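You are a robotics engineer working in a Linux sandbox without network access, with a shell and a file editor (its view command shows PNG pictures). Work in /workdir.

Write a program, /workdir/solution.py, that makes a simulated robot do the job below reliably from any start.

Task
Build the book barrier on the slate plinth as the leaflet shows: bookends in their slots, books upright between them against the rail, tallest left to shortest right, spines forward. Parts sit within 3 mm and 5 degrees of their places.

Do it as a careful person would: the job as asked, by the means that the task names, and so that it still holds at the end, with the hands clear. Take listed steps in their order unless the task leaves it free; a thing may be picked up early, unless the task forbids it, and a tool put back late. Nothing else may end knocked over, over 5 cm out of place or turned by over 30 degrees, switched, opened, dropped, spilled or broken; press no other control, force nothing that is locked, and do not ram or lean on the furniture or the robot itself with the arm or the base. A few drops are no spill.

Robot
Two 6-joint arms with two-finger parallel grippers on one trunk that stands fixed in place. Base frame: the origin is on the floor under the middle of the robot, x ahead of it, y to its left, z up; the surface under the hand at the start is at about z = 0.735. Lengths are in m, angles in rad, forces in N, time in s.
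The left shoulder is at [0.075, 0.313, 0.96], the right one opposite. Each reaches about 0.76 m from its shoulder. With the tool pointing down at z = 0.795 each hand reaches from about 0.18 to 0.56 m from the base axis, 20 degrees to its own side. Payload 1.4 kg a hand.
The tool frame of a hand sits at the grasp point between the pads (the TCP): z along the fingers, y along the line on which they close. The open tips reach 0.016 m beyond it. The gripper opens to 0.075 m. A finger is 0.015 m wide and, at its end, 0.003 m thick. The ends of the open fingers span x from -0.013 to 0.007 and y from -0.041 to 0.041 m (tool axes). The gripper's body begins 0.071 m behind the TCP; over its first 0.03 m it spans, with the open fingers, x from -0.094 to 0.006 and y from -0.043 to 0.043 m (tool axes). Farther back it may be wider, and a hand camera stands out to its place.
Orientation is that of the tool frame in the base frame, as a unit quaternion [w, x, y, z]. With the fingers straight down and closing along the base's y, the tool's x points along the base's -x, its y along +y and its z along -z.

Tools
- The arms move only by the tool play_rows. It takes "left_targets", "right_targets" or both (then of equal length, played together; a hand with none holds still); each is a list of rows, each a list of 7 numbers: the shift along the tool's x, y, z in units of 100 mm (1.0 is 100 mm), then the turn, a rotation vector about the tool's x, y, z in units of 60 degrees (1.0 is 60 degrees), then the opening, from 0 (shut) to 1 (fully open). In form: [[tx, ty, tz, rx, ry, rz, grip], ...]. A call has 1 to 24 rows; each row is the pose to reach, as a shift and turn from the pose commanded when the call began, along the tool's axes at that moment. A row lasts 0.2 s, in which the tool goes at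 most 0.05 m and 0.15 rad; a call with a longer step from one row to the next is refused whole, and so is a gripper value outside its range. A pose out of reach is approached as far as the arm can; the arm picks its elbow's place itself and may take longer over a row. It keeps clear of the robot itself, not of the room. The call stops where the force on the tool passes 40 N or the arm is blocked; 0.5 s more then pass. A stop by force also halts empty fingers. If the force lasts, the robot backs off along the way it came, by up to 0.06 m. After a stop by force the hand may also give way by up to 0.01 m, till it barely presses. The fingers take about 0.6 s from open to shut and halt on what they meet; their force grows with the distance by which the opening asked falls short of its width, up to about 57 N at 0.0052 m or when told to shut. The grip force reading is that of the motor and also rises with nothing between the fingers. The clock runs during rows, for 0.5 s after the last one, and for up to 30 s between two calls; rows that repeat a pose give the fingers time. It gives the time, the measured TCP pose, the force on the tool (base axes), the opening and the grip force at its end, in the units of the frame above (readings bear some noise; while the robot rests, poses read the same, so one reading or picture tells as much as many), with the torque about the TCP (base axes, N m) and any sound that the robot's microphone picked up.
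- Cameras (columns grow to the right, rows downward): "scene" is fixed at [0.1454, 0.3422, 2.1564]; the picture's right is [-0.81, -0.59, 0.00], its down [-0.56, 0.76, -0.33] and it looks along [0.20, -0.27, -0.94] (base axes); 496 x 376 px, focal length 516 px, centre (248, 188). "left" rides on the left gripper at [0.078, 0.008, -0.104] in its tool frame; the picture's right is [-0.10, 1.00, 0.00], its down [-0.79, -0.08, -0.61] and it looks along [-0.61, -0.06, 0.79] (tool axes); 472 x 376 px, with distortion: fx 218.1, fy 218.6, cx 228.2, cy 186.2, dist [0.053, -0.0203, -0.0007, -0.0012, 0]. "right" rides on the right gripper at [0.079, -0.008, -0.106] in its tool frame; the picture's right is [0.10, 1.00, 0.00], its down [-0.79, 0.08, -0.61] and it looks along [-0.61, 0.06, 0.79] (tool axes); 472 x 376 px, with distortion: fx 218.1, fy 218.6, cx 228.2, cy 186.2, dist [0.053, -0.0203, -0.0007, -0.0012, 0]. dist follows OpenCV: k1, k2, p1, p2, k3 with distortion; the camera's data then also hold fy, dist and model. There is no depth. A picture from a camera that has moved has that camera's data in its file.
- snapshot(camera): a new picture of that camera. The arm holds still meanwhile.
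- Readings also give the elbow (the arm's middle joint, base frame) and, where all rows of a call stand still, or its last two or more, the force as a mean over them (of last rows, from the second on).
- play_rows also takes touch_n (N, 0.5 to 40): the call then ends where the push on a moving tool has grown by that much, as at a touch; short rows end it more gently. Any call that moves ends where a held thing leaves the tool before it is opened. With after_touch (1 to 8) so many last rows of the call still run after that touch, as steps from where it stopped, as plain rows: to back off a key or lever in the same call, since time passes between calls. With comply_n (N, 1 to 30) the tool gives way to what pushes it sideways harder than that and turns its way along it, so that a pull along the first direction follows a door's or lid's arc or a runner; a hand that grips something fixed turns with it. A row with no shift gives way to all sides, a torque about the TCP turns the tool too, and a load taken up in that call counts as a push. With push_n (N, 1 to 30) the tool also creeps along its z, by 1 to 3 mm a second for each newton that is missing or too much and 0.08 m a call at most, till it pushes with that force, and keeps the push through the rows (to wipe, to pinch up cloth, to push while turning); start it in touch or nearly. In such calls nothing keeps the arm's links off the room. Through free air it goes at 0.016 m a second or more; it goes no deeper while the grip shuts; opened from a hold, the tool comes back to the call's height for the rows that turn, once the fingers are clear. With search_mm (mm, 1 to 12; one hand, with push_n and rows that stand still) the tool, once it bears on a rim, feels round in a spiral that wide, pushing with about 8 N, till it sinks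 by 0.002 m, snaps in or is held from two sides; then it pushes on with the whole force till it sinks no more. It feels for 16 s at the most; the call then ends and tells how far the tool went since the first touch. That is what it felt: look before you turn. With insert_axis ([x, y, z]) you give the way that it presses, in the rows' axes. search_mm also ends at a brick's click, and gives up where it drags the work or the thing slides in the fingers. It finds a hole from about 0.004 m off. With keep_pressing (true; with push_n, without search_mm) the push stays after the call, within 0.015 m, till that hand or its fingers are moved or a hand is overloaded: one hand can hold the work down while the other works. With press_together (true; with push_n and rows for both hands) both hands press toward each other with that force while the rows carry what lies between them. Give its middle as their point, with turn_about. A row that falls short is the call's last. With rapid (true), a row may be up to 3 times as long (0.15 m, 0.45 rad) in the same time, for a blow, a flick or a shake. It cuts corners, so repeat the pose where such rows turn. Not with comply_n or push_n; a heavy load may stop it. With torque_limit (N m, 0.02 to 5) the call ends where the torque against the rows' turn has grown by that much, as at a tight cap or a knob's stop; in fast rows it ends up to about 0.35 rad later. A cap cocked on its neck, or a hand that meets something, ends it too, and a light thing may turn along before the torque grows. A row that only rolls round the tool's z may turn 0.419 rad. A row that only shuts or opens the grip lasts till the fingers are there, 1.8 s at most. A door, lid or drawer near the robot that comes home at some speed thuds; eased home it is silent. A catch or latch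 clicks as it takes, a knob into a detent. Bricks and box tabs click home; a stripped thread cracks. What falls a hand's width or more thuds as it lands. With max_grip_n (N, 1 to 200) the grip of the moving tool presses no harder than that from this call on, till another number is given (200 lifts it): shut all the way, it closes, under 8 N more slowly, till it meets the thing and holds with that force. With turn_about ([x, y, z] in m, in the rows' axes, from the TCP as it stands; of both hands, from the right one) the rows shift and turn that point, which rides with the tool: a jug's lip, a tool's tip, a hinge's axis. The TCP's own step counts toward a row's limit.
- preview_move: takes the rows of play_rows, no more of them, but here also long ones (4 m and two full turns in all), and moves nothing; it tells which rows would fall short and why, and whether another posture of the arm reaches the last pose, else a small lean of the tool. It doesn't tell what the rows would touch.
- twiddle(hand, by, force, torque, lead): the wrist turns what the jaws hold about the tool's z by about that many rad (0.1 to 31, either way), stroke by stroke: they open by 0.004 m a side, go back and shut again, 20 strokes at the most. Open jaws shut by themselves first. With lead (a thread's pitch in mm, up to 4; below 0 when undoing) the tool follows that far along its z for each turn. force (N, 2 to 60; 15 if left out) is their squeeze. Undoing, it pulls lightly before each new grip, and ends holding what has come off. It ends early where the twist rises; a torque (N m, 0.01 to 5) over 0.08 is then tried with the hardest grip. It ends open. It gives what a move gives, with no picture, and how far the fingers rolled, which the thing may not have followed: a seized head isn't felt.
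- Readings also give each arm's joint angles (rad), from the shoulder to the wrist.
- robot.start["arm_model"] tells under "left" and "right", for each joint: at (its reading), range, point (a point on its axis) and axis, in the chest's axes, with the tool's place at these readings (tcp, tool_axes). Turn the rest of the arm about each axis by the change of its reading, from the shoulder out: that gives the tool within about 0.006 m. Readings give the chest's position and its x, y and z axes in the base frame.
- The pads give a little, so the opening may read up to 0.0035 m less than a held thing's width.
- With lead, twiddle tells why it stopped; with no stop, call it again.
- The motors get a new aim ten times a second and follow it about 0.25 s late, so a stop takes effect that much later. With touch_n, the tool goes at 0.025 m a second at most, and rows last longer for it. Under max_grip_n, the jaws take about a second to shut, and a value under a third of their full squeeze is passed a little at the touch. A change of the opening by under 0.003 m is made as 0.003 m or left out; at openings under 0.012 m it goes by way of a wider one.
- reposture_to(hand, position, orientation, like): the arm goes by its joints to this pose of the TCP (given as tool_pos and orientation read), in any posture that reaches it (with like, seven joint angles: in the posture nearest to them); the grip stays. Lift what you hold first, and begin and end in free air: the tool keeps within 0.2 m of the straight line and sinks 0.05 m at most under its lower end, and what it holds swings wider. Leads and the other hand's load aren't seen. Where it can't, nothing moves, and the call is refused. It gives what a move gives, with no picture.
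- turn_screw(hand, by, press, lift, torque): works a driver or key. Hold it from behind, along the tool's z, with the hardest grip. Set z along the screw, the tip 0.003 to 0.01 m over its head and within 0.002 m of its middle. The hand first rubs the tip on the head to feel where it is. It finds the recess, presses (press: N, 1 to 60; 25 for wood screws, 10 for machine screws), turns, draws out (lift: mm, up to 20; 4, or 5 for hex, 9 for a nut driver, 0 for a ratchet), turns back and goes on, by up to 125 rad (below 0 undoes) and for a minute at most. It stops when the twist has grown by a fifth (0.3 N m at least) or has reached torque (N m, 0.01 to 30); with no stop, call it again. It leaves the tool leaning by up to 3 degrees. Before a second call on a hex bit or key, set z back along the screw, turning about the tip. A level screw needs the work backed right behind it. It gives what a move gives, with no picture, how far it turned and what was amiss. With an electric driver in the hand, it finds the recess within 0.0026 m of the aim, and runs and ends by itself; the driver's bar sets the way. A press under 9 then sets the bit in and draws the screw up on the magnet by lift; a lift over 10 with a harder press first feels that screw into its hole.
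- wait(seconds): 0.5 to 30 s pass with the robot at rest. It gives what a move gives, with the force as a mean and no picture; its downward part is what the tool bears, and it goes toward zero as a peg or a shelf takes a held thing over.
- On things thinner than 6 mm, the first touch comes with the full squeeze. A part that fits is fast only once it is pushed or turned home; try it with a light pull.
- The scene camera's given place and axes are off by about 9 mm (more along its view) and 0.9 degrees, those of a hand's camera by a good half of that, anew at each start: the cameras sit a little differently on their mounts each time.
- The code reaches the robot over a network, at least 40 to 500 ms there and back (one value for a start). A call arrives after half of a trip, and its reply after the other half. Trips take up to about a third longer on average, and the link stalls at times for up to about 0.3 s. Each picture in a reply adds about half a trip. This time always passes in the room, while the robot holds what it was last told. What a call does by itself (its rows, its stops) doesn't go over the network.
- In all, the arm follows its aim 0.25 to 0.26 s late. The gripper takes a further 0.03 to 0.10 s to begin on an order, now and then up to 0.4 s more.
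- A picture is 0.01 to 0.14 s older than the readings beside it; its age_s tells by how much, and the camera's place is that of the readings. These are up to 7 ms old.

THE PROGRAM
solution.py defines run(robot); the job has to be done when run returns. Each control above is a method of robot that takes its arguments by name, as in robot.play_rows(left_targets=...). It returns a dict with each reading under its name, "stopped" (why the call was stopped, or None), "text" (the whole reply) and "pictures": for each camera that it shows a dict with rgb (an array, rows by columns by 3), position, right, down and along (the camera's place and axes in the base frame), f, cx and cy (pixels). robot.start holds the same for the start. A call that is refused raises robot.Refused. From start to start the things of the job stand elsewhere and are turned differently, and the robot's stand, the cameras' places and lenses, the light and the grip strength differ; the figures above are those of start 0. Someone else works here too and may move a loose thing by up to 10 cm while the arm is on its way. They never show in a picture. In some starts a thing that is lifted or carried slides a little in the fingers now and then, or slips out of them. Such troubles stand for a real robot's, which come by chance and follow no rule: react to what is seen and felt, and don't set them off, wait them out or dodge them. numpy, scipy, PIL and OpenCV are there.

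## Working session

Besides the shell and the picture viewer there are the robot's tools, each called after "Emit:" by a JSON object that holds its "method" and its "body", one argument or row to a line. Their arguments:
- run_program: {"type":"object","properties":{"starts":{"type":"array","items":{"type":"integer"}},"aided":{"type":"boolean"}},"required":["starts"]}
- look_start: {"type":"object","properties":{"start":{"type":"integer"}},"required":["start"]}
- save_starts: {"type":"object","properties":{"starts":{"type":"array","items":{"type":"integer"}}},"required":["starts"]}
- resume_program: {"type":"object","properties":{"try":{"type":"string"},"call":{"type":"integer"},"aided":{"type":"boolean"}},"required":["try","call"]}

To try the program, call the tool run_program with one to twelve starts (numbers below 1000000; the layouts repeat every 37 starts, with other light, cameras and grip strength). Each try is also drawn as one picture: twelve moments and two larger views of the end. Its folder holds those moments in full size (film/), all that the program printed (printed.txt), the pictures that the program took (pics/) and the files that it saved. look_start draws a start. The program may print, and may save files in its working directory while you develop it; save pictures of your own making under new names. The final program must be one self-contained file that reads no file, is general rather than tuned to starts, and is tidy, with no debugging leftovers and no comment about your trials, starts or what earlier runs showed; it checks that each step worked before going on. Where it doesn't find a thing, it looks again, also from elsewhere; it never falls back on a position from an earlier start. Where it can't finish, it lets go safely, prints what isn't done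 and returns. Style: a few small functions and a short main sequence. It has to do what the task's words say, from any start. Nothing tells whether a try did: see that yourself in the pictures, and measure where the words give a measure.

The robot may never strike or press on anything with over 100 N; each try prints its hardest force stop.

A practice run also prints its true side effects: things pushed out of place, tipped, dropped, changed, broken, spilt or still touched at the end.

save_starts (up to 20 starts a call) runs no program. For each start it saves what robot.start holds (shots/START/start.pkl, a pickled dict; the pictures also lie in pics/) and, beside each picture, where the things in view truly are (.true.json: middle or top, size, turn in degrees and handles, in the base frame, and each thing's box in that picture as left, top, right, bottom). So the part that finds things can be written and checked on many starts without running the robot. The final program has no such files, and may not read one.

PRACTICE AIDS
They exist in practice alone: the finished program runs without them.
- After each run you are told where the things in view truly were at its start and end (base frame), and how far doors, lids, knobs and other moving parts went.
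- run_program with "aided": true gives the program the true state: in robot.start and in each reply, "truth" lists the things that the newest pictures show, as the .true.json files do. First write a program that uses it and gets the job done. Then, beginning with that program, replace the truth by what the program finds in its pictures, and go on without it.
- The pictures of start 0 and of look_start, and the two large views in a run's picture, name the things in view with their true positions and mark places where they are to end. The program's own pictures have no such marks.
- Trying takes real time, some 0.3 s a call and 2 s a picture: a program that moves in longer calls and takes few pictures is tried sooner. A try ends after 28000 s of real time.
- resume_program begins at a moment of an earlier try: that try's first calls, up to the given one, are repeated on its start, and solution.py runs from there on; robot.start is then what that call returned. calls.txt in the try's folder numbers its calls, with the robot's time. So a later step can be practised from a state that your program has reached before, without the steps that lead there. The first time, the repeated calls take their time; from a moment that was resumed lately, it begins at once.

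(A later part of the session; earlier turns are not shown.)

```bash
cd /workdir; cat dev/core.py
```

```text
import cv2
import numpy as np
from scipy.ndimage import gaussian_filter1d
from scipy.optimize import minimize
from scipy.spatial import ConvexHull
from scipy.spatial.transform import Rotation

MM, DEG = 0.001, np.pi / 180
UP, ROUND = (0, 0, 1), ((0, 1), (1, 3), (3, 2), (2, 0))
inv, norm = np.linalg.inv, np.linalg.norm

# The kit. Sizes are in m, colours are shares of the table's white.
BOARD_Z = 0.744
PLINTH_TOP, RAIL_X, SLOT_X, SLOT_Y = 0.024, 0.0555, -0.0048, 0.1194
BOOK_DEPTH, END_THICKNESS, END_HEIGHT = 0.112, 0.018, 0.165
SLOPE = (-0.045, 0, 0.03), (0.009, 0, END_HEIGHT)  # a bookend's sloping front
COVER, SPINE, SUNK = 0.002, 0.004, 0.003
BOOKS = {  # thickness, height, colour
    "black": (0.030, 0.186, (0.34, 0.33, 0.33)),
    "white": (0.026, 0.178, (1.10, 1.07, 1.03)),
    "green": (0.028, 0.170, (0.35, 0.53, 0.37)),
    "yellow": (0.024, 0.162, (1.00, 0.86, 0.30)),
    "blue": (0.027, 0.154, (0.40, 0.50, 0.70)),
    "pink": (0.024, 0.146, (0.98, 0.67, 0.74)),
    "brown": (0.026, 0.138, (0.68, 0.48, 0.36)),
    "orange": (0.025, 0.130, (1.05, 0.51, 0.31)),
}
PAGES, GRANITE = (0.97, 0.90, 0.78), (0.78, 0.71, 0.57)
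SLATE, WOOD = (0.36, 0.36, 0.375), (0.48, 0.34, 0.19)

# The outline of the open left gripper as its camera sees it: both ends of each line, in mm, tool axes.
FINGER_LINES = MM * np.array([
    (6, 41, 11.3, 6, 45.4, -13), (6, 47.5, -17.4, 6, 60.5, -48.4), (2, 62.7, -68.3, -35, 63, -68.1),
    (-10.2, 37.6, 10.2, -22.9, 37.9, -3.3), (-28.4, 38.3, -9.6, -46, 39.5, -29.1),
    (6, -41, 11.3, 6, -45.4, -13), (6, -47.6, -17.5, 6, -61.6, -50.9), (2, -62.5, -61.2, -35, -62.2, -61.3),
    (-10.2, -37.6, 10.2, -22.9, -37.9, -3.3), (-28.4, -38.3, -9.6, -50.2, -39.8, -33.8),
    (6, 5.5, -62.9, 6, 26.5, -62.9), (-1.3, -18, -69.6, -1.3, 1.4, -69.6)]).reshape(-1, 2, 3)
FINGER = MM * np.array([(x, y, z) for z, far, thick in ((16, -7, 3), (-52, -67, 25), (-68, -78, 25))
                        for x in (6, far) for y in (0, thick)])
OPEN = 0.075
VERBOSE = False
STIFFNESS = np.array([80, 80, 80, 80, 10, 10, 10])  # of the joints, in N m per rad
PLAY = 0.25 * DEG  # how much of a joint's error changes with the posture


class Trouble(Exception):
    """A step did not work."""


# ---------------------------------------------------------------- geometry

def frame(shift=(0, 0, 0), turn=(0, 0, 0)):
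    T = np.eye(4)
    T[:3, :3], T[:3, 3] = cv2.Rodrigues(np.array(turn, float))[0], shift
    return T


def coords(T):
    """The shift and the rotation vector of a frame."""
    return np.r_[T[:3, 3], Rotation.from_matrix(T[:3, :3]).as_rotvec()]


def gap(T, other):
    """How far two poses lie apart, a degree counting as a millimetre."""
    return norm(coords(inv(T) @ other) * np.repeat([1, MM / DEG], 3))


def hand(position, pitch, yaw=0):
    """A tool pose: fingers down and closing along y, then pitched forward and turned left by so many degrees."""
    return frame(position, (0, 0, yaw * DEG)) @ frame(turn=(0, np.pi - pitch * DEG, 0))


def carry(T, points):
    return points @ T[:3, :3].T + T[:3, 3]


def twists(T):
    """The twists (v, w) of shifts along and turns about the axes of a frame, one to a column."""
    return np.block([[T[:3, :3], np.cross(T[:3, 3], T[:3, :3].T).T], [np.zeros((3, 3)), T[:3, :3]]])


def box(xs, ys, zs):
    return np.array([(x, y, z) for x in xs for y in ys for z in zs], float)


def edge(a, b, faces=(UP, UP), facing=(1, 2)):
    """Points along an edge, each with its direction, the normals of the two faces that meet there,
    and the least and the most of these that may face the camera for the edge to show."""
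    a, b = np.array(a), np.array(b)
    points = np.linspace(a, b, max(2, int(norm(b - a) / (2 * MM))) + 2)[1:-1]
    return np.c_[points, np.tile(np.r_[(b - a) / norm(b - a), *faces, facing], (len(points), 1))]


def hull_edges(corners):
    hull = ConvexHull(corners)
    normals = hull.equations[:, :3]
    return [edge(*corners[np.intersect1d(hull.simplices[i], hull.simplices[j])], normals[[i, j]])
            for i, near in enumerate(hull.neighbors) for j in near if j > i and normals[i] @ normals[j] < 0.999]


def book_edges(thickness, height):
    """A hardback's edges; on its top, the borders between the cover and the sunken pages show best."""
    x, y, low, back = BOOK_DEPTH / 2, thickness / 2, height - SUNK, (-1, 0, 0)
    inner, spine = y - COVER, SPINE - x
    edges = [edge((-x, -y, 0), (-x, y, 0), (back, back)), edge((-x, -y, height), (-x, y, height), (back, UP), (1, 1)),
             edge((spine, -inner, height), (spine, inner, height), (back, UP), (2, 2)),
             edge((x - SUNK, -inner, low), (x - SUNK, inner, low))]
    mark = box([-x], (-0.32 * y, 0.32 * y), (0.024 * height, 0.057 * height))  # the publisher's, on the spine
    edges += [edge(mark[i], mark[j], (back, back)) for i, j in ROUND]
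    for k in (1, -1):
        out = (0, k, 0)
        edges += [edge((end * x, k * y, 0), (end * x, k * y, height), (out, (end, 0, 0))) for end in (1, -1)]
        edges += [edge((-x, k * y, 0), (x, k * y, 0), (out, out)),
                  edge((-x, k * y, height), (x, k * y, height), (out, UP), (1, 1)),
                  edge((spine, k * inner, height), (x, k * inner, height), (out, UP), (2, 2)),
                  edge((spine, -k * inner, low), (x - SUNK, -k * inner, low), (out, UP), (2, 2))]
    return edges


class Part:
    """A rigid thing made of coloured convex solids, with the edges and surface spots that it is known by."""

    def __init__(self, name, solids, edges, size=None):
        self.name, self.size = name, size
        self.T, self.state, self.holder, self.imprint = np.eye(4), np.zeros(6), None, None
        self.known, self.sure, self.fit, self.match, self.shown = False, False, 0.0, 0.0, 0
        self.edges, self.edge_ids = np.vstack(edges), np.repeat(range(len(edges)), [len(e) for e in edges])
        self.hulls, spots, rng = [], [], np.random.default_rng(0)
        for corners, colour in solids:
            hull = ConvexHull(corners)
            self.hulls.append(np.unique(hull.equations.round(7), axis=0))
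            for (a, b, c), normal in zip(corners[hull.simplices], hull.equations[:, :3]):
                paint = PAGES if name in BOOKS and max(normal[0], normal[2]) > 0.5 else colour
                area = norm(np.cross(b - a, c - a)) * (0.35 if paint is PAGES else 1)
                if abs(normal[1]) > 0.5:  # sides lie in shade and are often hidden
                    paint, area = np.multiply(paint, 0.6), area * (0.03 if name in BOOKS else 0.5)
                spots += [np.r_[w @ [a, b, c], normal * area, paint] for w in rng.dirichlet((1, 1, 1), 16)]
        self.spots = rng.permutation([spot for spot in spots if spot[3] < 1e-9 and spot[5] > -1e-9])

    def pose(self):
        return (self.holder.tool() if self.holder else np.eye(4)) @ self.T @ frame(*np.split(self.state, 2))

    def hides(self, eye, points):
        back = inv(self.pose())
        eye = carry(back, eye)
        rays = carry(back, points) - eye
        reach, hidden = 1 - 3 * MM / norm(rays, axis=1), np.zeros(len(points), bool)
        for planes in self.hulls:
            rate = rays @ planes[:, :3].T + 1e-12
            meet = -(planes[:, :3] @ eye + planes[:, 3] + 0.2 * MM) / rate
            hidden |= np.where(rate < 0, meet, 0).max(1).clip(0) < np.minimum(np.where(rate > 0, meet, 9).min(1), reach)
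        return hidden


def make_kit():
    slab = box((-0.066, 0.066), (-0.146, 0.146), (0, PLINTH_TOP))
    rail = box((RAIL_X - 0.0005, 0.066), (-0.1452, 0.1452), (PLINTH_TOP - 0.0005, 0.0517))
    edges = [e for e in hull_edges(slab) + hull_edges(rail) if e[0, 2] > PLINTH_TOP - 0.0001]
    for k in (1, -1):
        rim = box((-0.0455, 0.0455), (-0.0095, 0.0095), [0]) + (SLOT_X, k * SLOT_Y, PLINTH_TOP)
        edges += [edge(rim[i], rim[j]) for i, j in ROUND]
    kit = [Part("plinth", [(slab, SLATE), (rail, WOOD)], edges)]
    for name, (thickness, height, colour) in BOOKS.items():
        size = (BOOK_DEPTH, thickness, height)
        kit.append(Part(name, [(box((-0.5, 0.5), (-0.5, 0.5), (0, 1)) * size, colour)], book_edges(*size[1:]), size))
    outline = ((-0.045, 0, 0), (0.045, 0, 0), (0.045, 0, END_HEIGHT), *SLOPE)
    wedge = np.array([(x, y * END_THICKNESS, z) for x, _, z in outline for y in (-0.5, 0.5)])
    for name in ("left bookend", "right bookend"):
        kit.append(Part(name, [(wedge, GRANITE)], hull_edges(wedge), (0.09, END_THICKNESS, END_HEIGHT)))
    return {part.name: part for part in kit}


# ---------------------------------------------------------------- the arms

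class Arm:
    """One arm. Poses given to it are true ones; it allows for the errors of its joint readings."""

    def __init__(self, robot, side):
        self.robot, self.side, self.sign, self.reply = robot, side, 1 if side == "left" else -1, robot.start
        model, chest = robot.start["arm_model"][side], np.array(robot.start["chest position"])
        self.at, self.axes, self.points = np.array(model["at"]), np.array(model["axis"]), model["point"] + chest
        self.ranges = np.array(model["range"])
        self.home = frame(model["tcp"] + chest, Rotation.from_matrix(np.transpose(model["tool_axes"])).as_rotvec())
        self.mount = inv(self.read_pose()) @ camera_frame(robot.start["pictures"][side])
        self.state = np.zeros(26)  # joint offsets, joint play, the shoulder's shift and turn, the camera's
        self.opening, self.white, self.seen_at = OPEN, None, self.joints()
        self.aim, self.load = self.read_pose(), None  # the commanded pose; a force and the point where it acts
        self.outline = Part("fingers", [], [edge(a, b, facing=(0, 2)) for a, b in FINGER_LINES * (1, self.sign, 1)])
        self.outline.holder = self

    def read(self, what):
        return np.array(self.reply[f"{self.side}_{what}"])

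    def joints(self):
        return self.read("joint angles")

    def read_pose(self):
        return frame(self.read("tool_pos"), Rotation.from_quat(np.roll(self.read("orientation"), -1)).as_rotvec())

    def chain(self, joints):
        """The tool frame at these joint angles, and the twists of the joints."""
        T, columns = np.eye(4), []
        for axis, point, angle in zip(self.axes, self.points, joints - self.at):
            columns.append(np.r_[np.cross(carry(T, point), T[:3, :3] @ axis), T[:3, :3] @ axis])
            T = T @ frame(point) @ frame(turn=axis * angle) @ frame(-point)
        return T @ self.home, np.transpose(columns)

    def true_chain(self, joints):
        T, J = self.chain(joints + self.state[:7] + self.state[7:14])
        return frame(self.state[14:17], self.state[17:20]) @ T, J

    def error(self, joints):
        """What takes the tool from where it is read to where it is, at these joint readings."""
        return self.true_chain(joints)[0] @ inv(self.chain(joints)[0])

    def tool(self):
        return self.error(self.joints()) @ self.read_pose()

    def solve(self, goal):
        """The joint readings at which the tool truly has this pose, and whether the arm gets there with ease."""
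        joints = self.joints()
        for _ in range(30):
            T, J = self.true_chain(joints)
            J = np.vstack([J[:3] + np.cross(J[3:].T, T[:3, 3]).T, 0.3 * J[3:]])
            miss = np.r_[goal[:3, 3] - T[:3, 3], 0.3 * coords(goal @ inv(T))[3:]]
            joints = joints + np.linalg.solve(J.T @ J + 1e-4 * np.eye(7), J.T @ miss).clip(-0.3, 0.3)
            if norm(miss) < MM:
                break
        room = np.minimum(joints - self.ranges[:, 0], self.ranges[:, 1] - joints)[self.axes.any(1)]
        return joints, norm(miss) < MM and room.min() > 0.1 and joints[3] > 0.4

    def aim_for(self, goal):
        """The pose to command for the tool to come to this true pose, with the soft joints giving way to the load."""
        joints = self.solve(goal)[0]
        (T, J), aim = self.chain(joints), inv(self.error(joints)) @ goal
        if self.load is None:
            return aim
        force, point = self.load
        return self.chain(joints - J.T @ np.r_[force, np.cross(carry(T, point), force)] / STIFFNESS)[0] @ inv(T) @ aim

    def play(self, aim, opening=None, pace=0.04, **options):
        """Commands a straight move."""
        self.opening = self.opening if opening is None else opening
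        way = coords(inv(self.aim) @ aim)
        count = int(np.clip(np.ceil(max(norm(way[:3]) / pace, norm(way[3:]) / 0.13)), 1, 23))
        rows = [[*(10 * step[:3]).tolist(), *(step[3:] / (60 * DEG)).tolist(), min(1.0, float(self.opening / OPEN))]
                for step in np.linspace(0 * way, way, count + 1)[1:]]
        self.reply = self.robot.play_rows(**{f"{self.side}_targets": rows + rows[-1:]}, **options)
        fault = self.reply["stopped"] or "out of reach" in self.reply["text"] and "out of reach"
        self.aim = self.read_pose() if fault else aim
        if fault:
            raise Trouble(f"the {self.side} arm was stopped: {fault}")

    def move(self, goal, opening=None, pace=0.04):
        self.play(self.aim_for(goal), opening, pace)

    def nudge(self, goal, gain=0.8, pace=0.04):
        """Shifts the command by what the tool lacks to this true pose."""
        self.play(self.aim @ frame(*np.split(gain * coords(inv(self.tool()) @ goal), 2)), pace=pace)

    def go(self, goal, within=4 * MM, opening=None, pace=0.04):
        """Moves through free air, and on as long as friction in the joints leaves the tool off the goal."""
        self.move(goal, opening, pace)
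        for _ in range(5):
            if gap(self.tool(), goal) > within:
                self.nudge(goal)

    def set_opening(self, opening):
        self.play(self.aim, opening)

    def solids(self):
        """The hand's solids in the tool frame."""
        half = self.read("grip_width") / 2
        fingers = [(FINGER + (0, half, 0)) * (1, sign, 1) for sign in (1, -1)]
        return fingers + [box((-0.094, 0.006), (-0.044, 0.044), (-0.1, -0.062))]


# ---------------------------------------------------------------- seeing

def camera_frame(picture):
    axes = np.transpose([picture["right"], picture["down"], picture["along"]])
    return frame(picture["position"], Rotation.from_matrix(axes).as_rotvec())


def colour_match(seen, paint):
    """From 0 to 1: whether these are the paint's colours, in more or less light and gloss."""
    hue, own = np.diff(seen), np.diff(paint)
    strength = ((hue * own).sum(-1) / ((own * own).sum(-1) + 1e-9)).clip(0.65, 1.35)
    off_hue = norm(hue - strength[..., None] * own, axis=-1) / (0.022 + 0.08 * norm(own, axis=-1))
    off_light = np.log((seen.mean(-1) + 0.1) / (paint.mean(-1) + 0.1)) / 0.33
    return np.exp(-0.5 * (off_hue ** 2 + off_light ** 2))


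class View:
    """A picture of a hand camera."""

    def __init__(self, arm, picture, arms):
        self.arm, rgb = arm, picture["rgb"].astype(np.float32)
        self.focal = np.array([picture["f"], picture.get("fy", picture["f"])])
        self.centre, self.dist = np.array([picture["cx"], picture["cy"]]) - 0.5, picture.get("dist", [0] * 5)
< truncated lines 301-379 >
...ls, normals, np.c_[pull, np.cross(points, pull)], part.edge_ids[keep]

    def contrast(self, pixels, normals, reach):
        """The strength of edges across each normal, at half-pixel steps from -reach to reach."""
        steps = np.arange(-reach - 1, reach + 1.1, 0.5)[:, None]
        tangents, profile = normals[:, ::-1] * (1, -1), 0
        for side in (-3, -1.5, 0, 1.5, 3):
            at = ((pixels + side * tangents)[:, None] + steps * normals[:, None]).astype(np.float32)
            profile += cv2.remap(self.image, at, None, cv2.INTER_LINEAR, borderMode=cv2.BORDER_REPLICATE) / 5
        return norm(profile[:, 4:] - profile[:, :-4], axis=2)

    def nearest_edges(self, pixels, normals, reach):
        """How far along each normal the picture's edge lies, and how well it shows."""
        strength = self.contrast(pixels, normals, reach + 0.5)
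        before, here, after = strength[:, :-2], strength[:, 1:-1], strength[:, 2:]
        steps = np.arange(-reach, reach + 0.1, 0.5)
        merit = (here > before) * (here >= after) * np.sqrt(here) * np.exp(-0.8 * (steps / reach) ** 2)
        best = np.arange(len(pixels)), merit.argmax(1)
        finer = 0.25 * (before - after)[best] / np.minimum((before - 2 * here + after)[best], -1e-6)
        return steps[best[1]] + finer.clip(-0.25, 0.25), ((here[best] - 0.03) / 0.06).clip(0, 1) * (merit[best] > 0)


class Imprint:
    """The pattern on the front of a part as the hand that has just gripped it sees it; it tells how the part slides."""

    def __init__(self, view, part):
        foot, top = ((-BOOK_DEPTH / 2, 0, 0), (-BOOK_DEPTH / 2, 0, part.size[2])) if part.name in BOOKS else SLOPE
        front = np.linspace(foot, top, 160)[:, None] + np.linspace(-0.3, 0.3, 7)[:, None] * (0, part.size[1], 0)
        self.points = front[view.shows(view.project(carry(part.pose(), front)))]
        self.pattern = view.pattern(carry(part.pose(), self.points)[None])[0]

    def find(self, view, part):
        """How well the pattern is found again, and the part's new pose in the hand if it has slid."""
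        inside = inv(view.arm.tool()) @ part.pose()
        pivot = frame(turn=coords(inside)[3:])

        def poses(slides):
            return np.array([pivot @ frame((x * MM, 0, z * MM), (0, turn * DEG, 0)) @ pivot.T @ inside
                             for x, z, turn in slides])

        def merit(slides):
            T = view.arm.tool() @ poses(slides)
            found = view.pattern(self.points @ T[:, :3, :3].transpose(0, 2, 1) + T[:, None, :3, 3]) @ self.pattern
            return found - np.square(slides) @ (2e-3, 1e-4, 2e-4)

        def refine(slide):
            simplex = slide + np.vstack([np.zeros(3), 0.5 * np.eye(3)])
            return minimize(lambda s: -merit([s])[0], slide, method="Nelder-Mead",
                            options={"initial_simplex": simplex, "xatol": 0.03})

        best = refine(np.zeros(3))
        if best.fun > -0.75:
            grid = box(np.arange(-4, 5, 2), np.arange(-24, 4, 0.8), np.arange(-8, 17, 1))
            merits = np.concatenate([merit(some) for some in np.array_split(grid, 20)])
            best = min([best, *map(refine, grid[np.argsort(-merits)[:4]])], key=lambda result: result.fun)
        say(f'      imprint {-best.fun:.2f} at rest {merit([np.zeros(3)])[0]:.2f} slide', np.round(best.x, 1))
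        return -best.fun, poses([best.x])[0] if -best.fun > merit([np.zeros(3)])[0] + 0.06 else None


def search(views, part, others):
    """Standing poses in the arms' reach at which the part's colours stand out in the pictures, the best first."""
    def match(poses, spots=part.spots, in_front=()):
        matches, shares = np.transpose([view.likeness(spots, poses, in_front) for view in views], (1, 0, 2))
        return (matches * shares).sum(0) / (shares.sum(0) + 0.2 * len(views) ** 0.5)

    def standing_out(poses, *args):
        beside = [match(poses @ frame((0, k * max(0.04, np.ptp(part.edges[:, 1])), 0)), *args) for k in (1, -1)]
        return match(poses, *args) - 0.8 * np.minimum(*beside)

    step, rng, found = 0.01 if part.size else 0.02, np.random.default_rng(0), []
    grid = box(np.arange(0.33, 0.76, step), np.arange(-0.6, 0.6, step), [BOARD_Z])
    for other in others:
        local = carry(inv(other.pose()), grid)[:, :2]
        free = (np.abs(local) > np.ptp(other.edges[:, :2], axis=0) / 2 + (0.04, 0.008)).any(1)
        if other.name == "plinth" and part.name not in BOOKS:
            free &= (local[:, 1] > 0) == (part.name == "left bookend")
        grid = grid[free]
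    poses = np.tile(np.eye(4), (len(grid), 1, 1))
    poses[:, :3, 3] = grid
    merits = standing_out(poses, part.spots[:48])
    for _ in range(3):
        best = np.r_[grid[merits.argmax()], 0, 0, 0]
        merits[(np.abs(grid - best[:3]) < (6.1 * step, 2.1 * step, 1)).all(1)] = -1
        for size in (1, 0.6, 0.3):
            tries = best + rng.normal(size=(60, 6)) * size * (2 * step, 0.6 * step, 0, 0, 0, 10 * DEG)
            rated = match(np.array([frame(t[:3], t[3:]) for t in tries])) - 0.4 * tries[:, 5] ** 2
            best = tries[np.argsort(-rated)[:4]].mean(0)
        pose = frame(best[:3], best[3:])
        found.append((standing_out(pose[None], part.spots, others)[0], pose))
    return sorted(found, key=lambda result: -result[0])


class World:
    """Where the parts and the arms truly are: one Kalman filter, fed with the edges in the hands' pictures."""

    def __init__(self, robot):
        self.robot, self.parts = robot, make_kit()
        self.arms = {side: Arm(robot, side) for side in ("left", "right")}
        things = [*self.arms.values(), *self.parts.values()]
        self.x, first = np.zeros(sum(len(thing.state) for thing in things)), 0
        self.P = np.zeros((len(self.x), len(self.x)))
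        for thing in things:
            last = first + len(thing.state)
            thing.index, thing.state, first = np.arange(first, last), self.x[first:last], last
        for arm in self.arms.values():
            spread = np.r_[DEG * np.repeat([1, 2.3], [4, 3]), [PLAY] * 7, MM * np.array([7, 7, 4]),
                           DEG * np.array([0.3, 0.6, 0.5]), [5 * MM] * 3, [0.5 * DEG] * 3]
            self.P[arm.index, arm.index] = spread ** 2

    def known(self):
        return [part for part in self.parts.values() if part.known]

    def put(self, part, T, spread, holder=None):
        """Starts the estimate of a part afresh, in the base frame or in the frame of the hand that holds it."""
        part.T, part.holder, part.known, part.state[:] = T, holder, True, 0
        self.P[part.index], self.P[:, part.index] = 0, 0
        self.doubt(part, spread)

    def doubt(self, part, spread):
        """Notes that a part may have moved by so many mm along and degrees about its axes."""
        self.P[part.index, part.index] += np.square(np.multiply(spread, [MM] * 3 + [DEG] * 3))
        part.sure = False

    def loosen(self, arm, extra=0.0):
        """Forgets the joints' play as far as the arm has moved since it was last seen."""
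        moved, play = np.abs(arm.joints() - arm.seen_at), arm.index[7:14]
        kept = np.exp(-2 * moved.max() - np.minimum(30 * moved, 0.1))
        arm.seen_at = arm.joints()
        self.x[play] *= kept
        self.P[play] *= kept[:, None]
        self.P[:, play] *= kept
        self.P[play, play] += (1 - kept ** 2) * PLAY ** 2 + extra ** 2

    def lever(self, part, view):
        """How each state twists the part against the camera."""
        A = np.zeros((6, len(self.x)))
        for arm, sign in ((view.arm, -1), (part.holder, 1)):
            if arm:
                J = arm.true_chain(arm.joints())[1]
                A[:, arm.index[:20]] += sign * np.c_[J, J, np.eye(6)]
        A[:, view.arm.index[20:]] -= twists(view.T)
        if part.known:
            A[:, part.index] += twists(part.pose())
        return A

    def outlines(self, view, parts):
        """The visible edge points of these parts: pixels, normals, how the states move them, weights,
        how far off they may be, and owners."""
        view.update()
        others, found = self.known(), []
        for owner, part in enumerate(parts):
            pixels, normals, pull, ids = view.edges(part, others)
            weight = 1 / (1 + np.bincount(ids)[ids] / 12)
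            blur = np.hypot(1, 0.5 * MM * norm(pull[:, :3], axis=1) * bool(part.hulls))
            found.append((pixels, normals, pull @ self.lever(part, view), weight, blur, np.full(len(ids), owner)))
        return [np.concatenate(column) for column in zip(*found)]

    def align(self, view, parts):
        """Finds the likeliest overlay of these parts on the picture by a random search within the doubt."""
        pixels, normals, J, weight, _, _ = self.outlines(view, parts)
        if len(pixels) < 8:
            return 0
        sizes, ways = np.linalg.eigh(self.P)
        root, rng = ways * np.sqrt(sizes.clip(0)), np.random.default_rng(0)
        _, gains, ways = np.linalg.svd(J @ root / np.sqrt(len(J)), full_matrices=False)
        if gains[0] < 0.6:
            return 0
        basis = root @ ways[:np.clip((gains > 0.3).sum(), 2, 8)].T
        moves, reach = J @ basis, int(min(3.5 * norm(gains) + 3, 40))
        strength = ((view.contrast(pixels, normals, reach) - 0.025) / 0.1).clip(0, 1) ** 0.7
        strength = (strength - 0.7 * gaussian_filter1d(strength, 10)) * weight[:, None]
        results = []
        for _ in range(4):
            mean, spread = np.zeros(basis.shape[1]), 1.5 * np.eye(basis.shape[1])
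            for _ in range(8):
                blur = np.clip(0.5 * np.sqrt(np.mean(np.sum(moves @ spread * moves, 1))), 1.2, 4)
                tries = rng.multivariate_normal(mean, spread, 500)
                at = (2 * (tries @ moves.T + reach)).round().astype(int).clip(0, 4 * reach)
                merit = gaussian_filter1d(strength, blur)[np.arange(len(J)), at].sum(1) - 0.15 * (tries ** 2).sum(1)
                best = tries[np.argsort(-merit)[:25]]
                mean, spread = best.mean(0), 1.3 * np.cov(best.T)
            results.append((merit.max(), mean))
        self.x += basis @ max(results, key=lambda result: result[0])[1]
        return gains[0]

    def settle(self, view, parts, lead=0.0):
        """Overlays these parts on the picture and rates each. Returns the fit of all, and the states and
        covariance that it implies; the filter itself stays as it was."""
        prior, P, good = self.x.copy(), self.P, np.zeros(1)
        self.x += lead
        if self.align(view, parts) > 4:
            self.align(view, parts)
        for reach in (3, 2, 1.5):
            pixels, normals, J, weight, blur, owners = self.outlines(view, parts)
            if len(pixels) < 8:
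                P, good, owners = self.P, np.zeros(1), np.full(1, -1)
                break
            misses, trust = view.nearest_edges(pixels, normals, reach)
            left, drift = misses, self.x - prior
            for _ in range(3):
                weights = weight * trust / (1 + (left / (0.35 * reach * blur)) ** 2) ** 2 / (0.4 * blur) ** 2
                P = np.linalg.solve(np.eye(len(P)) + self.P @ (J.T * weights) @ J, self.P)
                step = P @ (J.T @ (weights * (misses + J @ drift))) - drift
                left = misses - J @ step
            self.x += step
            good = trust * np.exp(-(left / (0.8 * blur)) ** 2)
        view.update()
        for owner, part in enumerate(parts):
            part.shown = (owners == owner).sum()
            part.fit = good[owners == owner].sum() / max(part.shown, 1)
            if part.known:
                others = [other for other in self.known() if other is not part]
                part.match, part.share = np.ravel(view.likeness(part.spots, part.pose()[None], others))
        x, self.x[:] = self.x.copy(), prior
        return good.mean(), x, (P + P.T) / 2

    def fuse(self, view, parts, lead=0.0, least=0.42, likeness=0.0):
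        """Takes in what the picture says of these parts, if their edges and colours fit it."""
        fit, x, P = self.settle(view, parts, lead)
        if fits := fit >= least and parts[0].match >= likeness:
            self.x[:], self.P = x, P
        view.update()
        return fits

    def reorient(self, view, part):
        """Takes in a picture in which a known part shows far from where the arm's readings put it."""
        A = inv(twists(part.pose())) @ self.lever(part, view)
        gain = self.P @ A.T @ inv(A @ self.P @ A.T + np.diag(np.repeat([8 * MM, 3 * DEG], 3) ** 2))
        return any(self.fuse(view, [part], gain @ coords(inv(part.pose()) @ pose), 0.55)
                   for _, pose in search([view], part, []))

    def find(self, views, part):
        """Searches the pictures for a part whose place is not known."""
        results = search(views, part, self.known())
        merit, pose = results[0]
        if VERBOSE: print('   ', part.name, [(round(float(m), 2), *np.round(T[:2, 3], 3).tolist()) for m, T in results])
        if merit > 0.15:
            self.put(part, pose, (10, 4, 0, 0, 0, 5) if part.size else (15, 15, 0, 0, 0, 4))
        return part.known

    def snapshot(self, arm):
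        for each in self.arms.values():
            self.loosen(each)
        view = View(arm, self.robot.snapshot(camera=arm.side)["pictures"][arm.side], self.arms.values())
        if arm.read("grip_width") > OPEN - 0.3 * MM:
            self.fuse(view, [arm.outline], least=0.6)
            view.cover(self.arms.values())
        return view

    def follow(self, view, part):
        """Takes in how a held part has slid in the fingers."""
        found, inside = part.imprint.find(view, part)
        if found < 0.4:
            raise Trouble(f"the {part.name} has slipped in the fingers")
        if inside is not None:
            self.put(part, inside, (0.7, 0.3, 0.5, 0.3, 0.5, 0.3), part.holder)

    def look(self, arm, target=None):
        """Takes a picture with this hand and brings all that shows well in it, and the target, up to date."""
        view = self.snapshot(arm)
        for part in self.known():
            if part.holder is arm:
                if part.imprint:
                    self.follow(view, part)
                self.fuse(view, [part])
            elif part.size:
                self.P[part.index, part.index] += np.square((0.1 * MM, 0.1 * MM, 0, 0, 0, 0.1 * DEG))
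        landmarks = [part for part in self.known() if part.sure]
        view.placed = bool(landmarks) and self.fuse(view, landmarks)
        for part in sorted(self.known(), key=lambda part: part is not target):
            if part is target:
                part.sure = part.sure or self.fuse(view, [part])
            elif view.placed and not (part.sure or part.holder) and len(view.edges(part, self.known())[0]) >= 70:
                part.sure = self.fuse(view, [part], least=0.55, likeness=0.3)
        return view
```

```bash
cd /workdir; cat dev/task.py; cat dev/dbg.py
```

```text
# ---------------------------------------------------------------- getting about

CELL, HEADROOM = 0.004, 0.025
CAMERA = box((0.06, 0.096), (-0.024, 0.024), (-0.124, -0.086))
SURVEY = (((0.34, 0.08, 1.02), 15, 0), ((0.40, 0.04, 1.0), 28, 25), ((0.30, 0.22, 1.0), 30, 0),
          ((0.32, 0.40, 1.03), 22, -15))


def shifted(T, x=0.0, y=0.0, z=0.0):
    return frame((x, y, z)) @ T


def cells(points):
    return tuple(np.moveaxis(((points[..., :2] + (0, 0.8)) / CELL).astype(int).clip(0, 399), -1, 0))


def skyline(world):
    """A map of how high things stand, widened by a margin."""
    heights = np.full((400, 400), BOARD_Z if len(world.known()) == len(world.parts) else BOARD_Z + 0.21)
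    for part in world.known():
        if not part.holder:
            points = carry(part.pose(), part.edges[:, :3])
            np.maximum.at(heights, cells(points), points[:, 2])
    return cv2.dilate(heights, np.ones((9, 9)))


def route(world, arm, goal):
    """The stops on the shortest way to a pose that leads the hand and its load over all that stands between."""
    start, heights = arm.tool(), skyline(world)
    bulk = [((corners[:, None] + corners) / 2).reshape(-1, 3) for corners in (*arm.solids(), CAMERA)]
    bulk += [carry(inv(start) @ part.pose(), part.edges[::5, :3]) for part in world.known() if part.holder is arm]
    bulk = np.unique(np.vstack(bulk).round(3), axis=0)

    def level(A, B):
        points = np.linspace(*[carry(shifted(T, z=-T[2, 3]), bulk) for T in (A, B)], int(gap(A, B) / 0.02) + 2)
        return (heights[cells(points)] - points[..., 2]).max() + HEADROOM

    def raised(T, z):
        return shifted(T, z=z - T[2, 3])

    middle, routes = start @ frame(*np.split(coords(inv(start) @ goal) / 2, 2)), []
    around = box(np.arange(-0.15, 0.16, 0.05), np.arange(-0.2, 0.21, 0.04), [0])
    for via in (start, goal, *[shifted(middle, *step) for step in around if middle[0, 3] + step[0] > 0.32]):
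        first, second = level(start, via), level(via, goal)
        stops = [raised(start, max(start[2, 3], first)), raised(via, max(first, second, min(start[2, 3], goal[2, 3]))),
                 raised(goal, max(goal[2, 3], second))]
        routes.append((norm(np.diff(np.array([start, *stops, goal])[:, :3, 3], axis=0), axis=1).sum(), stops))
    for _, stops in sorted(routes, key=lambda way: way[0]):
        stops = [T for T, last in zip(stops, [start, *stops]) if min(gap(T, last), gap(T, goal)) > 5 * MM]
        if all(arm.solve(T)[1] for T in stops):
            return stops
    raise Trouble(f"the {arm.side} arm finds no free way")


def travel(world, arm, goal, opening=None, within=4 * MM):
    for stop in route(world, arm, goal):
        arm.go(stop, 10 * MM)
    arm.go(goal, within, opening)


def park(world, arm):
    travel(world, arm, hand((0.30, arm.sign * 0.38, 1.03), 40), OPEN, 10 * MM)


def survey(world):
    """Looks over the table with both hands and searches the pictures for all parts whose place is not known."""
    plinth, views = world.parts["plinth"], []
    for arm in world.arms.values():
        for (x, y, z), pitch, yaw in SURVEY:
            travel(world, arm, hand((x, arm.sign * y, z), pitch, arm.sign * yaw), OPEN, 10 * MM)
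            view = world.look(arm)
            if not plinth.known and world.find([view], plinth):
                plinth.known = plinth.sure = view.placed = world.fuse(view, [plinth], least=0.55)
            elif plinth.known and not view.placed:
                view.placed = world.reorient(view, plinth)
            views.append(view)
    for name in ("yellow", "orange", "blue", "green", "pink", "brown", "black", "white", "left bookend", "right bookend"):
        if not world.parts[name].known:
            world.find(views, world.parts[name])
    for name in ("brown", "yellow", "white", "blue", "black", "orange", "pink", "green"):
        if not world.parts[name].sure:
            inspect(world, world.parts[name])


def nearer_arm(world, part):
    return world.arms["left" if part.pose()[1, 3] > world.parts["plinth"].pose()[1, 3] else "right"]


def inspect(world, part):
    """Looks at a part from close by and above."""
    arm = nearer_arm(world, part)
    view = hand((-0.086, 0, 0.225), 30) if part.name in BOOKS else hand((-0.06, 0, 0.215), 45)
    travel(world, arm, frame(part.pose()[:3, 3]) @ view, OPEN, 10 * MM)
    world.doubt(part, (5, 3, 0, 0, 0, 3))
    world.look(arm, part); compare(world)


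# ---------------------------------------------------------------- handling

def standing(T, z):
    return frame((*T[:2, 3], z), (0, 0, np.arctan2(T[1, 0], T[0, 0])))


def weight(part):
    return 5600 * np.prod(part.size) if part.name in BOOKS else 5.4


def bear(arm, part, share=1.0):
    """Lets the arm's commands allow for this share of a held part's weight."""
    middle = (0, 0, part.size[2] / 2) if part.name in BOOKS else (0.009, 0, 0.07)
    arm.load = np.array([0, 0, -share * weight(part)]), carry(inv(arm.tool()) @ part.pose(), np.array(middle))


def bringing(arm, part, T):
    """The tool's pose that brings the held part to this pose."""
    return T @ inv(part.pose()) @ arm.tool()


def offset(world, part, place):
    """How a part lies against a place on the plinth, in mm and degrees."""
    return coords(inv(world.parts["plinth"].pose() @ place) @ part.pose()) / np.repeat([MM, DEG], 3)


def pick_up(world, arm, part):
    """Shuts the hand on a part, which the pads turn and shift into line, and lifts it a little."""
    arm.set_opening(0)
    if abs(arm.read("grip_width") - part.size[1]) > 3.5 * MM:
        raise Trouble(f"the hand did not close on the {part.name}")
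    inside = inv(arm.tool()) @ part.pose()
    inside = frame(inside[:3, 3] * (1, 0, 1), (0, np.arctan2(inside[0, 2], inside[0, 0]), 0))
    world.put(part, inside, (0.7, 0.4, 0.5, 0.4, 0.3, 0.4), arm)
    part.imprint = None
    part.imprint = Imprint(world.look(arm), part)
    compare(world, [part.name])
    start = arm.tool()
    bear(arm, part)
    arm.move(shifted(start, z=0.016), pace=0.01)
    world.loosen(arm, 0.2 * DEG)
    world.look(arm)
    compare(world, [part.name])


def bring(world, arm, part, place):
    """Carries the held part to a pose over the plinth, and watches it in the fingers at each stop."""
    for _ in range(8):
        goal, grip = bringing(arm, part, world.parts["plinth"].pose() @ place), part.T
        for stop in (*route(world, arm, goal), goal):
            bear(arm, part)
            arm.go(stop, 8 * MM)
            world.look(arm)
            compare(world, [part.name])
            if gap(part.T, grip) > 3 * MM:
                break
        else:
            return
    raise Trouble(f"the {part.name} keeps sliding")


def let_go(world, arm, part, T, spread):
    arm.load = None
    arm.move(arm.tool(), pace=0.01)
    arm.set_opening(part.size[1] + 0.016)
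    world.put(part, T, spread)


# ---------------------------------------------------------------- books

PITCH, FINGERTIP, STICK_OUT = 48, 0.017, 0.029


def places():
    y, found = SLOT_Y - END_THICKNESS / 2, {}
    slack = (2 * y - sum(book[0] for book in BOOKS.values())) / (len(BOOKS) + 1)
    for name, (thickness, _, _) in BOOKS.items():
        y -= slack + thickness
        found[name] = frame((RAIL_X - BOOK_DEPTH / 2, y + thickness / 2, PLINTH_TOP))
    for name, sign in (("left bookend", 1), ("right bookend", -1)):
        found[name] = frame((SLOT_X, sign * SLOT_Y, PLINTH_TOP - SLOT_DEPTH))
    return found


def at_spine(book, depth, lift=0.0):
    """The tool's pose with the TCP so deep inside a book's spine, at the height where it is gripped."""
    return book.pose() @ hand((depth - BOOK_DEPTH / 2, 0, max(0.09, book.size[2] - 0.078) + lift), PITCH)


def grip_book(world, arm, book):
    travel(world, arm, at_spine(book, -0.028, 0.008), book.size[1] + 0.016)
    world.doubt(book, (2, 2, 0, 0, 0, 1))
    world.look(arm, book); compare(world, [book.name])
    arm.go(at_spine(book, 0.006), 2.5 * MM, pace=0.012)
    pick_up(world, arm, book)


def set_down(world, arm, book, place):
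    """Stands the held book on its place, in small hops until it is right."""
    plinth, correction = world.parts["plinth"], np.zeros(6)
    for _ in range(5):
        target = plinth.pose() @ place @ frame(*np.split(correction * np.repeat([MM, DEG], 3), 2))
        goal = bringing(arm, book, target)
        bear(arm, book)
        arm.move(shifted(goal, 0, -0.006, 0.01))
        arm.move(goal, pace=0.005)
        arm.load = None
        arm.move(shifted(goal, z=-0.002), pace=0.01)
        world.look(arm)
        off = offset(world, book, place)
        say('   set', np.round(off, 1), 'corr', np.round(correction, 1)); compare(world, [book.name])
        if (np.abs(off) < (2.5, 0.8, 9, 1.2, 9, 1.2)).all():
            break
        correction -= 0.8 * off * (1, 1, 0, 1, 0, 1)
    let_go(world, arm, book, standing(book.pose(), BOARD_Z + PLINTH_TOP), (2, 0.7, 0, 0, 0, 0.7))
    arm.go(at_spine(book, -FINGERTIP - 0.009, 0.006), 3 * MM, pace=0.015)
    world.look(arm, book)
    say('   free', np.round(offset(world, book, place), 1)); compare(world, [book.name])


def push_home(world, arm, book, place):
    """Pushes a standing book against the rail with two fingertips."""
    plinth = world.parts["plinth"]
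    arm.set_opening(0.012)
    arm.go(at_spine(book, -FINGERTIP - 0.004, 0.004), 1.5 * MM)
    touch = inv(book.pose()) @ at_spine(book, -FINGERTIP, 0.004)
    touch[1, 3] = (inv(book.pose()) @ arm.tool())[1, 3]
    arm.load = np.array([-0.6 * weight(book), 0, 0]), np.array([-0.007, 0, 0.016])
    side = 0.0
    for ahead in (-0.02, -0.012, -0.004, 0.005):
        arm.move(shifted(plinth.pose() @ place @ touch, ahead, side), pace=0.005)
        T = standing(arm.tool() @ inv(touch), BOARD_Z + PLINTH_TOP)
        world.put(book, T, (2, 1.5, 0, 0, 0, 1.5))
        world.look(arm, book)
        off = offset(world, book, place)
        side -= 0.8 * (off[1] * MM - off[5] * DEG * BOOK_DEPTH / 2)
        say('   push', np.round(off, 1), 'side', round(side / MM, 1)); compare(world, [book.name])
    arm.load = None
    arm.move(at_spine(book, -FINGERTIP - 0.03, 0.01), pace=0.015)
    world.doubt(book, (1.5, 1, 0, 0, 0, 1))
    world.look(arm, book)
    say('   pushed', np.round(offset(world, book, place), 1)); compare(world, [book.name])


def place_book(world, book):
    plinth, place = world.parts["plinth"], places()[book.name]
    arm = nearer_arm(world, book)
    inspect(world, book)
    grip_book(world, arm, book)
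    out = shifted(place, -STICK_OUT)
    bring(world, arm, book, shifted(out, 0, -0.022, 0.026))
    set_down(world, arm, book, out)
    push_home(world, arm, book, place)
    park(world, arm)


# ---------------------------------------------------------------- bookends

SLOT_DEPTH = 0.014


def grip_end(world, arm, end):
    inspect(world, end)
    arm.go(end.pose() @ hand((-0.02, 0, END_HEIGHT + 0.005), 45))
    world.doubt(end, (2, 2, 0, 0, 0, 1))
    world.look(arm, end); compare(world, [end.name])
    arm.go(end.pose() @ hand((0.015, 0, END_HEIGHT - 0.011), 45), 2 * MM, 0.04, pace=0.012)
    pick_up(world, arm, end)


def tilted(sign, x, y, z, pitch, lean):
    """A bookend's pose, tipped back and outward, with its lowest corner so far from that corner of the slot's rim."""
    corner = frame((0.045, sign * END_THICKNESS / 2, 0))
    at = frame((SLOT_X + x * MM, sign * (SLOT_Y + y * MM), PLINTH_TOP + z * MM))
    return at @ corner @ frame(turn=(-sign * lean * DEG, pitch * DEG, 0)) @ inv(corner)


def insert(world, arm, end):
    plinth, sign, place = world.parts["plinth"], arm.sign, places()[end.name]
    bring(world, arm, end, tilted(sign, -6, 16, 26, 3, 6))
    checkpoint(world, 'over' + arm.side)
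    for step in ((-6, 6, 6, 3, 6), (-6, -2, 3, 3, 6), (-6, -2, -3, 3, 6), (-6, 2, -4, 3, 6), (-6, 6, -6, 3, 6),
                 (0, 5, -7, 3, 6), (6, 4, -8, 3, 5), (6, 3, -10, 1, 3), (0, 0, -12, 0, 0)):
        arm.move(bringing(arm, end, plinth.pose() @ tilted(sign, *step)), pace=0.004)
        world.look(arm)
        say('   insert', step, np.round(offset(world, end, place), 1)); compare(world, [end.name])
    let_go(world, arm, end, plinth.pose() @ place, (1, 1, 3, 2, 1, 1))
    arm.move(shifted(arm.tool(), -0.03, 0, 0.04), OPEN)
    world.look(arm, end)
    say('   seated', np.round(offset(world, end, place), 1)); compare(world, [end.name])


def place_end(world, end):
    arm = world.arms[end.name.split()[0]]
    grip_end(world, arm, end)
    insert(world, arm, end)
    park(world, arm)
import pickle, time, os, sys, glob
np.set_printoptions(precision=4,suppress=True,linewidth=200)
def load(path):
    out=[]
    with open(path+'/log.pkl','rb') as f:
        while True:
            try: out.append(pickle.load(f))
            except Exception: return out
class Logged:
    def __init__(s,robot):
        s.robot=robot; s.start=robot.start; s.Refused=robot.Refused; s.f=open('log.pkl','wb'); s.n=0
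        pickle.dump(('start',{},robot.start),s.f)
    def note(s,**kw): pickle.dump(('note',kw,None),s.f); s.f.flush()
    def __getattr__(s,name):
        def call(**kw):
            r=getattr(s.robot,name)(**kw); s.n+=1; s.last=r
            pickle.dump((name,kw,r),s.f); s.f.flush()
            return r
        return call
class Fake:
    def __init__(s,start): s.start=start
def shots(path):
    log=load(path); last=log[0][2]; out=[]
    for n,kw,r in log[1:]:
        if r is None: continue
        if n=='snapshot': out.append((kw['camera'],r['pictures'][kw['camera']],last))
        elif 'left_tool_pos' in r: last=r
    return log[0][2],out
def layout(n):
    n%=37; dx,dy=(0,0) if n in (0,2,10,14,29) else (.05,0) if n in (1,9,13,16,19,21,26) else (.05,.05) if n in (22,27,32) else (0,.05)
    at=dict(black=(.437,-.249),white=(.437,.338),green=(.437,-.371),yellow=(.437,.216),blue=(.425,.399),pink=(.425,-.31),brown=(.425,.277),orange=(.425,-.188),plinth=(.43,.014),board=(.505,.014))
    at['left bookend']=(.6,.284); at['right bookend']=(.6,-.256)
    return {k:np.array([x+dx,y+dy]) for k,(x,y) in at.items()}
def draw(W,view,parts=None,s=2,gamma=0.7,text=''):
    im=cv2.resize((255*np.clip(view.image[:,:,::-1]*0.85,0,1)**gamma).astype(np.uint8),None,fx=s,fy=s,interpolation=cv2.INTER_CUBIC)
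    for c in cv2.findContours(1-view.free,cv2.RETR_LIST,cv2.CHAIN_APPROX_SIMPLE)[0]: cv2.polylines(im,[(c*s).astype(np.int32)],True,(255,120,0),1)
    parts=W.known() if parts is None else parts
    if parts:
        px,nn,J,sh,bl,ow=W.outlines(view,parts)
        if len(px):
            off,w=view.nearest_edges(px,nn,2)
            for uv,n,w_,o in zip(px,nn,w,off):
                t=np.array([n[1],-n[0]])*1.2; a=((uv-t+.5)*s-.5)*16; b=((uv+t+.5)*s-.5)*16
                cv2.line(im,tuple(a.astype(int)),tuple(b.astype(int)),(0,255,0) if w_>0.3 and abs(o)<0.8 else (0,0,255),1,cv2.LINE_AA,4)
    im=im[::-1,::-1].copy(); cv2.putText(im,text,(5,18),0,0.6,(0,255,255),1,cv2.LINE_AA); return im
def sheet(ims,ncol,path):
    ims=list(ims)
    while len(ims)%ncol: ims.append(np.zeros_like(ims[0]))
    cv2.imwrite(path,np.vstack([np.hstack(ims[i:i+ncol]) for i in range(0,len(ims),ncol)]))
LOG=None
def say(*a):
    global LOG
    if LOG is None: LOG=open('notes.txt','w')
    print(*a,file=LOG); LOG.flush()
def mmdeg(T): return np.round(coords(T)*np.repeat([1000,1/DEG],3),1)
def instrument():

    look0=World.look; move0=Arm.move; count=[0]
    def look(self,arm,*a,**k):
        v=look0(self,arm,*a,**k); n=self.robot.n
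        cv2.imwrite(f'v{n:03d}.jpg',draw(self,v,text=f'{n} {arm.side}'),[1,88])
        say(f'#{n} look {arm.side} placed={v.placed}',' '.join(f'{p.name[:3]}{p.name[-1]}:{p.shown}/{p.fit:.2f}/{getattr(p,"match",0):.2f}'+('' if p.sure else '?') for p in self.known() if p.shown>8 and len(v.edges(p,self.known())[0])>8))
        self.robot.note(n=n,x=self.x.copy(),P=self.P.astype(np.float32),parts={p.name:(p.T,p.holder and p.holder.side,p.known,p.sure) for p in self.parts.values()},white=arm.white)
        return v
    def play(self,aim,*a,**k):
        try: play0(self,aim,*a,**k)
        finally:
            T=self.tool(); goal=GOAL.pop(self.side,None)
            e='' if goal is None else f'err {np.round((T[:3,3]-goal[:3,3])*1000,1)} {np.round(coords(T@inv(goal))[3:]/DEG,1)}'
            extra=[l for l in self.reply['text'].splitlines() if not l.startswith(('time_s','left_','right_','chest','left joints','right joints','truth'))]
            say(f'#{self.robot.n} {self.side[0]} at {np.round(T[:3,3]*1000,1)}',e,'F',self.read('contact_force'),'g',self.read('grip_width'),*[l[:200] for l in extra])
    def move(self,goal,*a,**k): GOAL[self.side]=goal; move0(self,goal,*a,**k)
    def nudge(self,goal,*a,**k): GOAL[self.side]=goal; nudge0(self,goal,*a,**k)
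    play0=Arm.play; nudge0=Arm.nudge; GOAL={}
    World.look=look; Arm.move=move; Arm.play=play; Arm.nudge=nudge
def checkpoint(W,name):
    r=W.robot; W.robot=None
    for a in W.arms.values(): a.robot=None
    st=dict(x=W.x.copy(),P=W.P.copy(),n=r.n,
        parts={k:{f:(v.side if f=='holder' and v else vars(v) if f=='imprint' and v else v) for f,v in vars(p).items() if f not in('edges','edge_ids','hulls','spots','state','index','size')} for k,p in W.parts.items()},
        arms={k:{f:v for f,v in vars(a).items() if f not in('robot','state','index','outline')} for k,a in W.arms.items()},start=r.start)
    pickle.dump(st,open(f'ck_{name}.pkl','wb')); say(f'checkpoint {name} at call {r.n}')
    W.robot=r
    for a in W.arms.values(): a.robot=r
def restore(robot,path):
    st=pickle.load(open(path,'rb')); robot.start=st['start']; robot.n=st['n']; W=World(robot); W.x[:]=st['x']; W.P=st['P']
    for k,d in st['arms'].items(): vars(W.arms[k]).update(d)
    for k,d in st['parts'].items():
        vars(W.parts[k]).update(d); W.parts[k].holder=W.arms.get(d['holder'])
        if d.get('imprint'): W.parts[k].imprint=Imprint.__new__(Imprint); vars(W.parts[k].imprint).update(d['imprint'])
    return W
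def truth_poses(reply):
    out={}
    t=reply.get('truth') or []
    if isinstance(t,dict): t=[x for v in t.values() for x in (v if isinstance(v,list) else [v])]
    for t in t:
        if not isinstance(t,dict) or 'name' not in t: continue
        n=t['name']
        if 'bookend' in n: k='left bookend' if t['centre'][1]>0.04 else 'right bookend'
        elif 'pocket' in n: k=n.split()[0]
        elif 'plinth' in n: k='plinth'
        else: continue
        out[k]=t
    return out
TRUE={}
def compare(W,names=None):
    T=truth_poses(W.robot.last); 
    if 'plinth' in T: TRUE['plinth']=T['plinth']
    if 'plinth' not in TRUE or not W.parts['plinth'].known: return
    o=np.array(TRUE['plinth']['centre'])*(1,1,0)+(0,0,BOARD_Z); back=inv(W.parts['plinth'].pose())
    for k,t in T.items():
        p=W.parts[k]
        if k=='plinth' or not p.known or (names and k not in names): continue
        E=back@p.pose(); c=carry(E,np.array([0,0,p.size[2]/2])); tr=np.array(t['centre'])-o
        say(f'      {k}: est {np.round(c*1000,1)} rot {mmdeg(E)[3:]}  true {np.round(tr*1000)} yaw {(t["yaw"]+180)%180-90:.1f} tilt {t["tilt"]}  diff {np.round((c-tr)*1000,1)}')
def replay(path):
    """yields (n, W, view) for each logged look, with the state after that look"""
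    log=load(path); start=log[0][2]
    if 'arm_model' not in start: start=pickle.load(open(glob.glob(path+'/../*_'+path.split('_')[-1]+'/ck_*.pkl')[0],'rb'))['start']
    W=World(Fake(start)); last={s:start for s in W.arms}; snap=None
    for name,kw,r in log[1:]:
        if name=='snapshot': snap=(kw['camera'],r)
        elif name=='note':
            W.x[:]=kw['x']; W.P=kw['P'].astype(float)
            for k,(T,h,known,sure) in kw['parts'].items(): p=W.parts[k]; p.T,p.holder,p.known,p.sure=T,W.arms.get(h),known,sure
            for s,a in W.arms.items(): a.reply=last[s]; a.seen_at=a.joints()
            a=W.arms[snap[0]]; a.white=kw['white']; v=View(a,snap[1]['pictures'][snap[0]],W.arms.values()); v.reply=snap[1]
            yield kw['n'],W,v
        elif 'left_tool_pos' in r:
            for s in W.arms:
                if s+'_targets' in kw: last[s]=r
```

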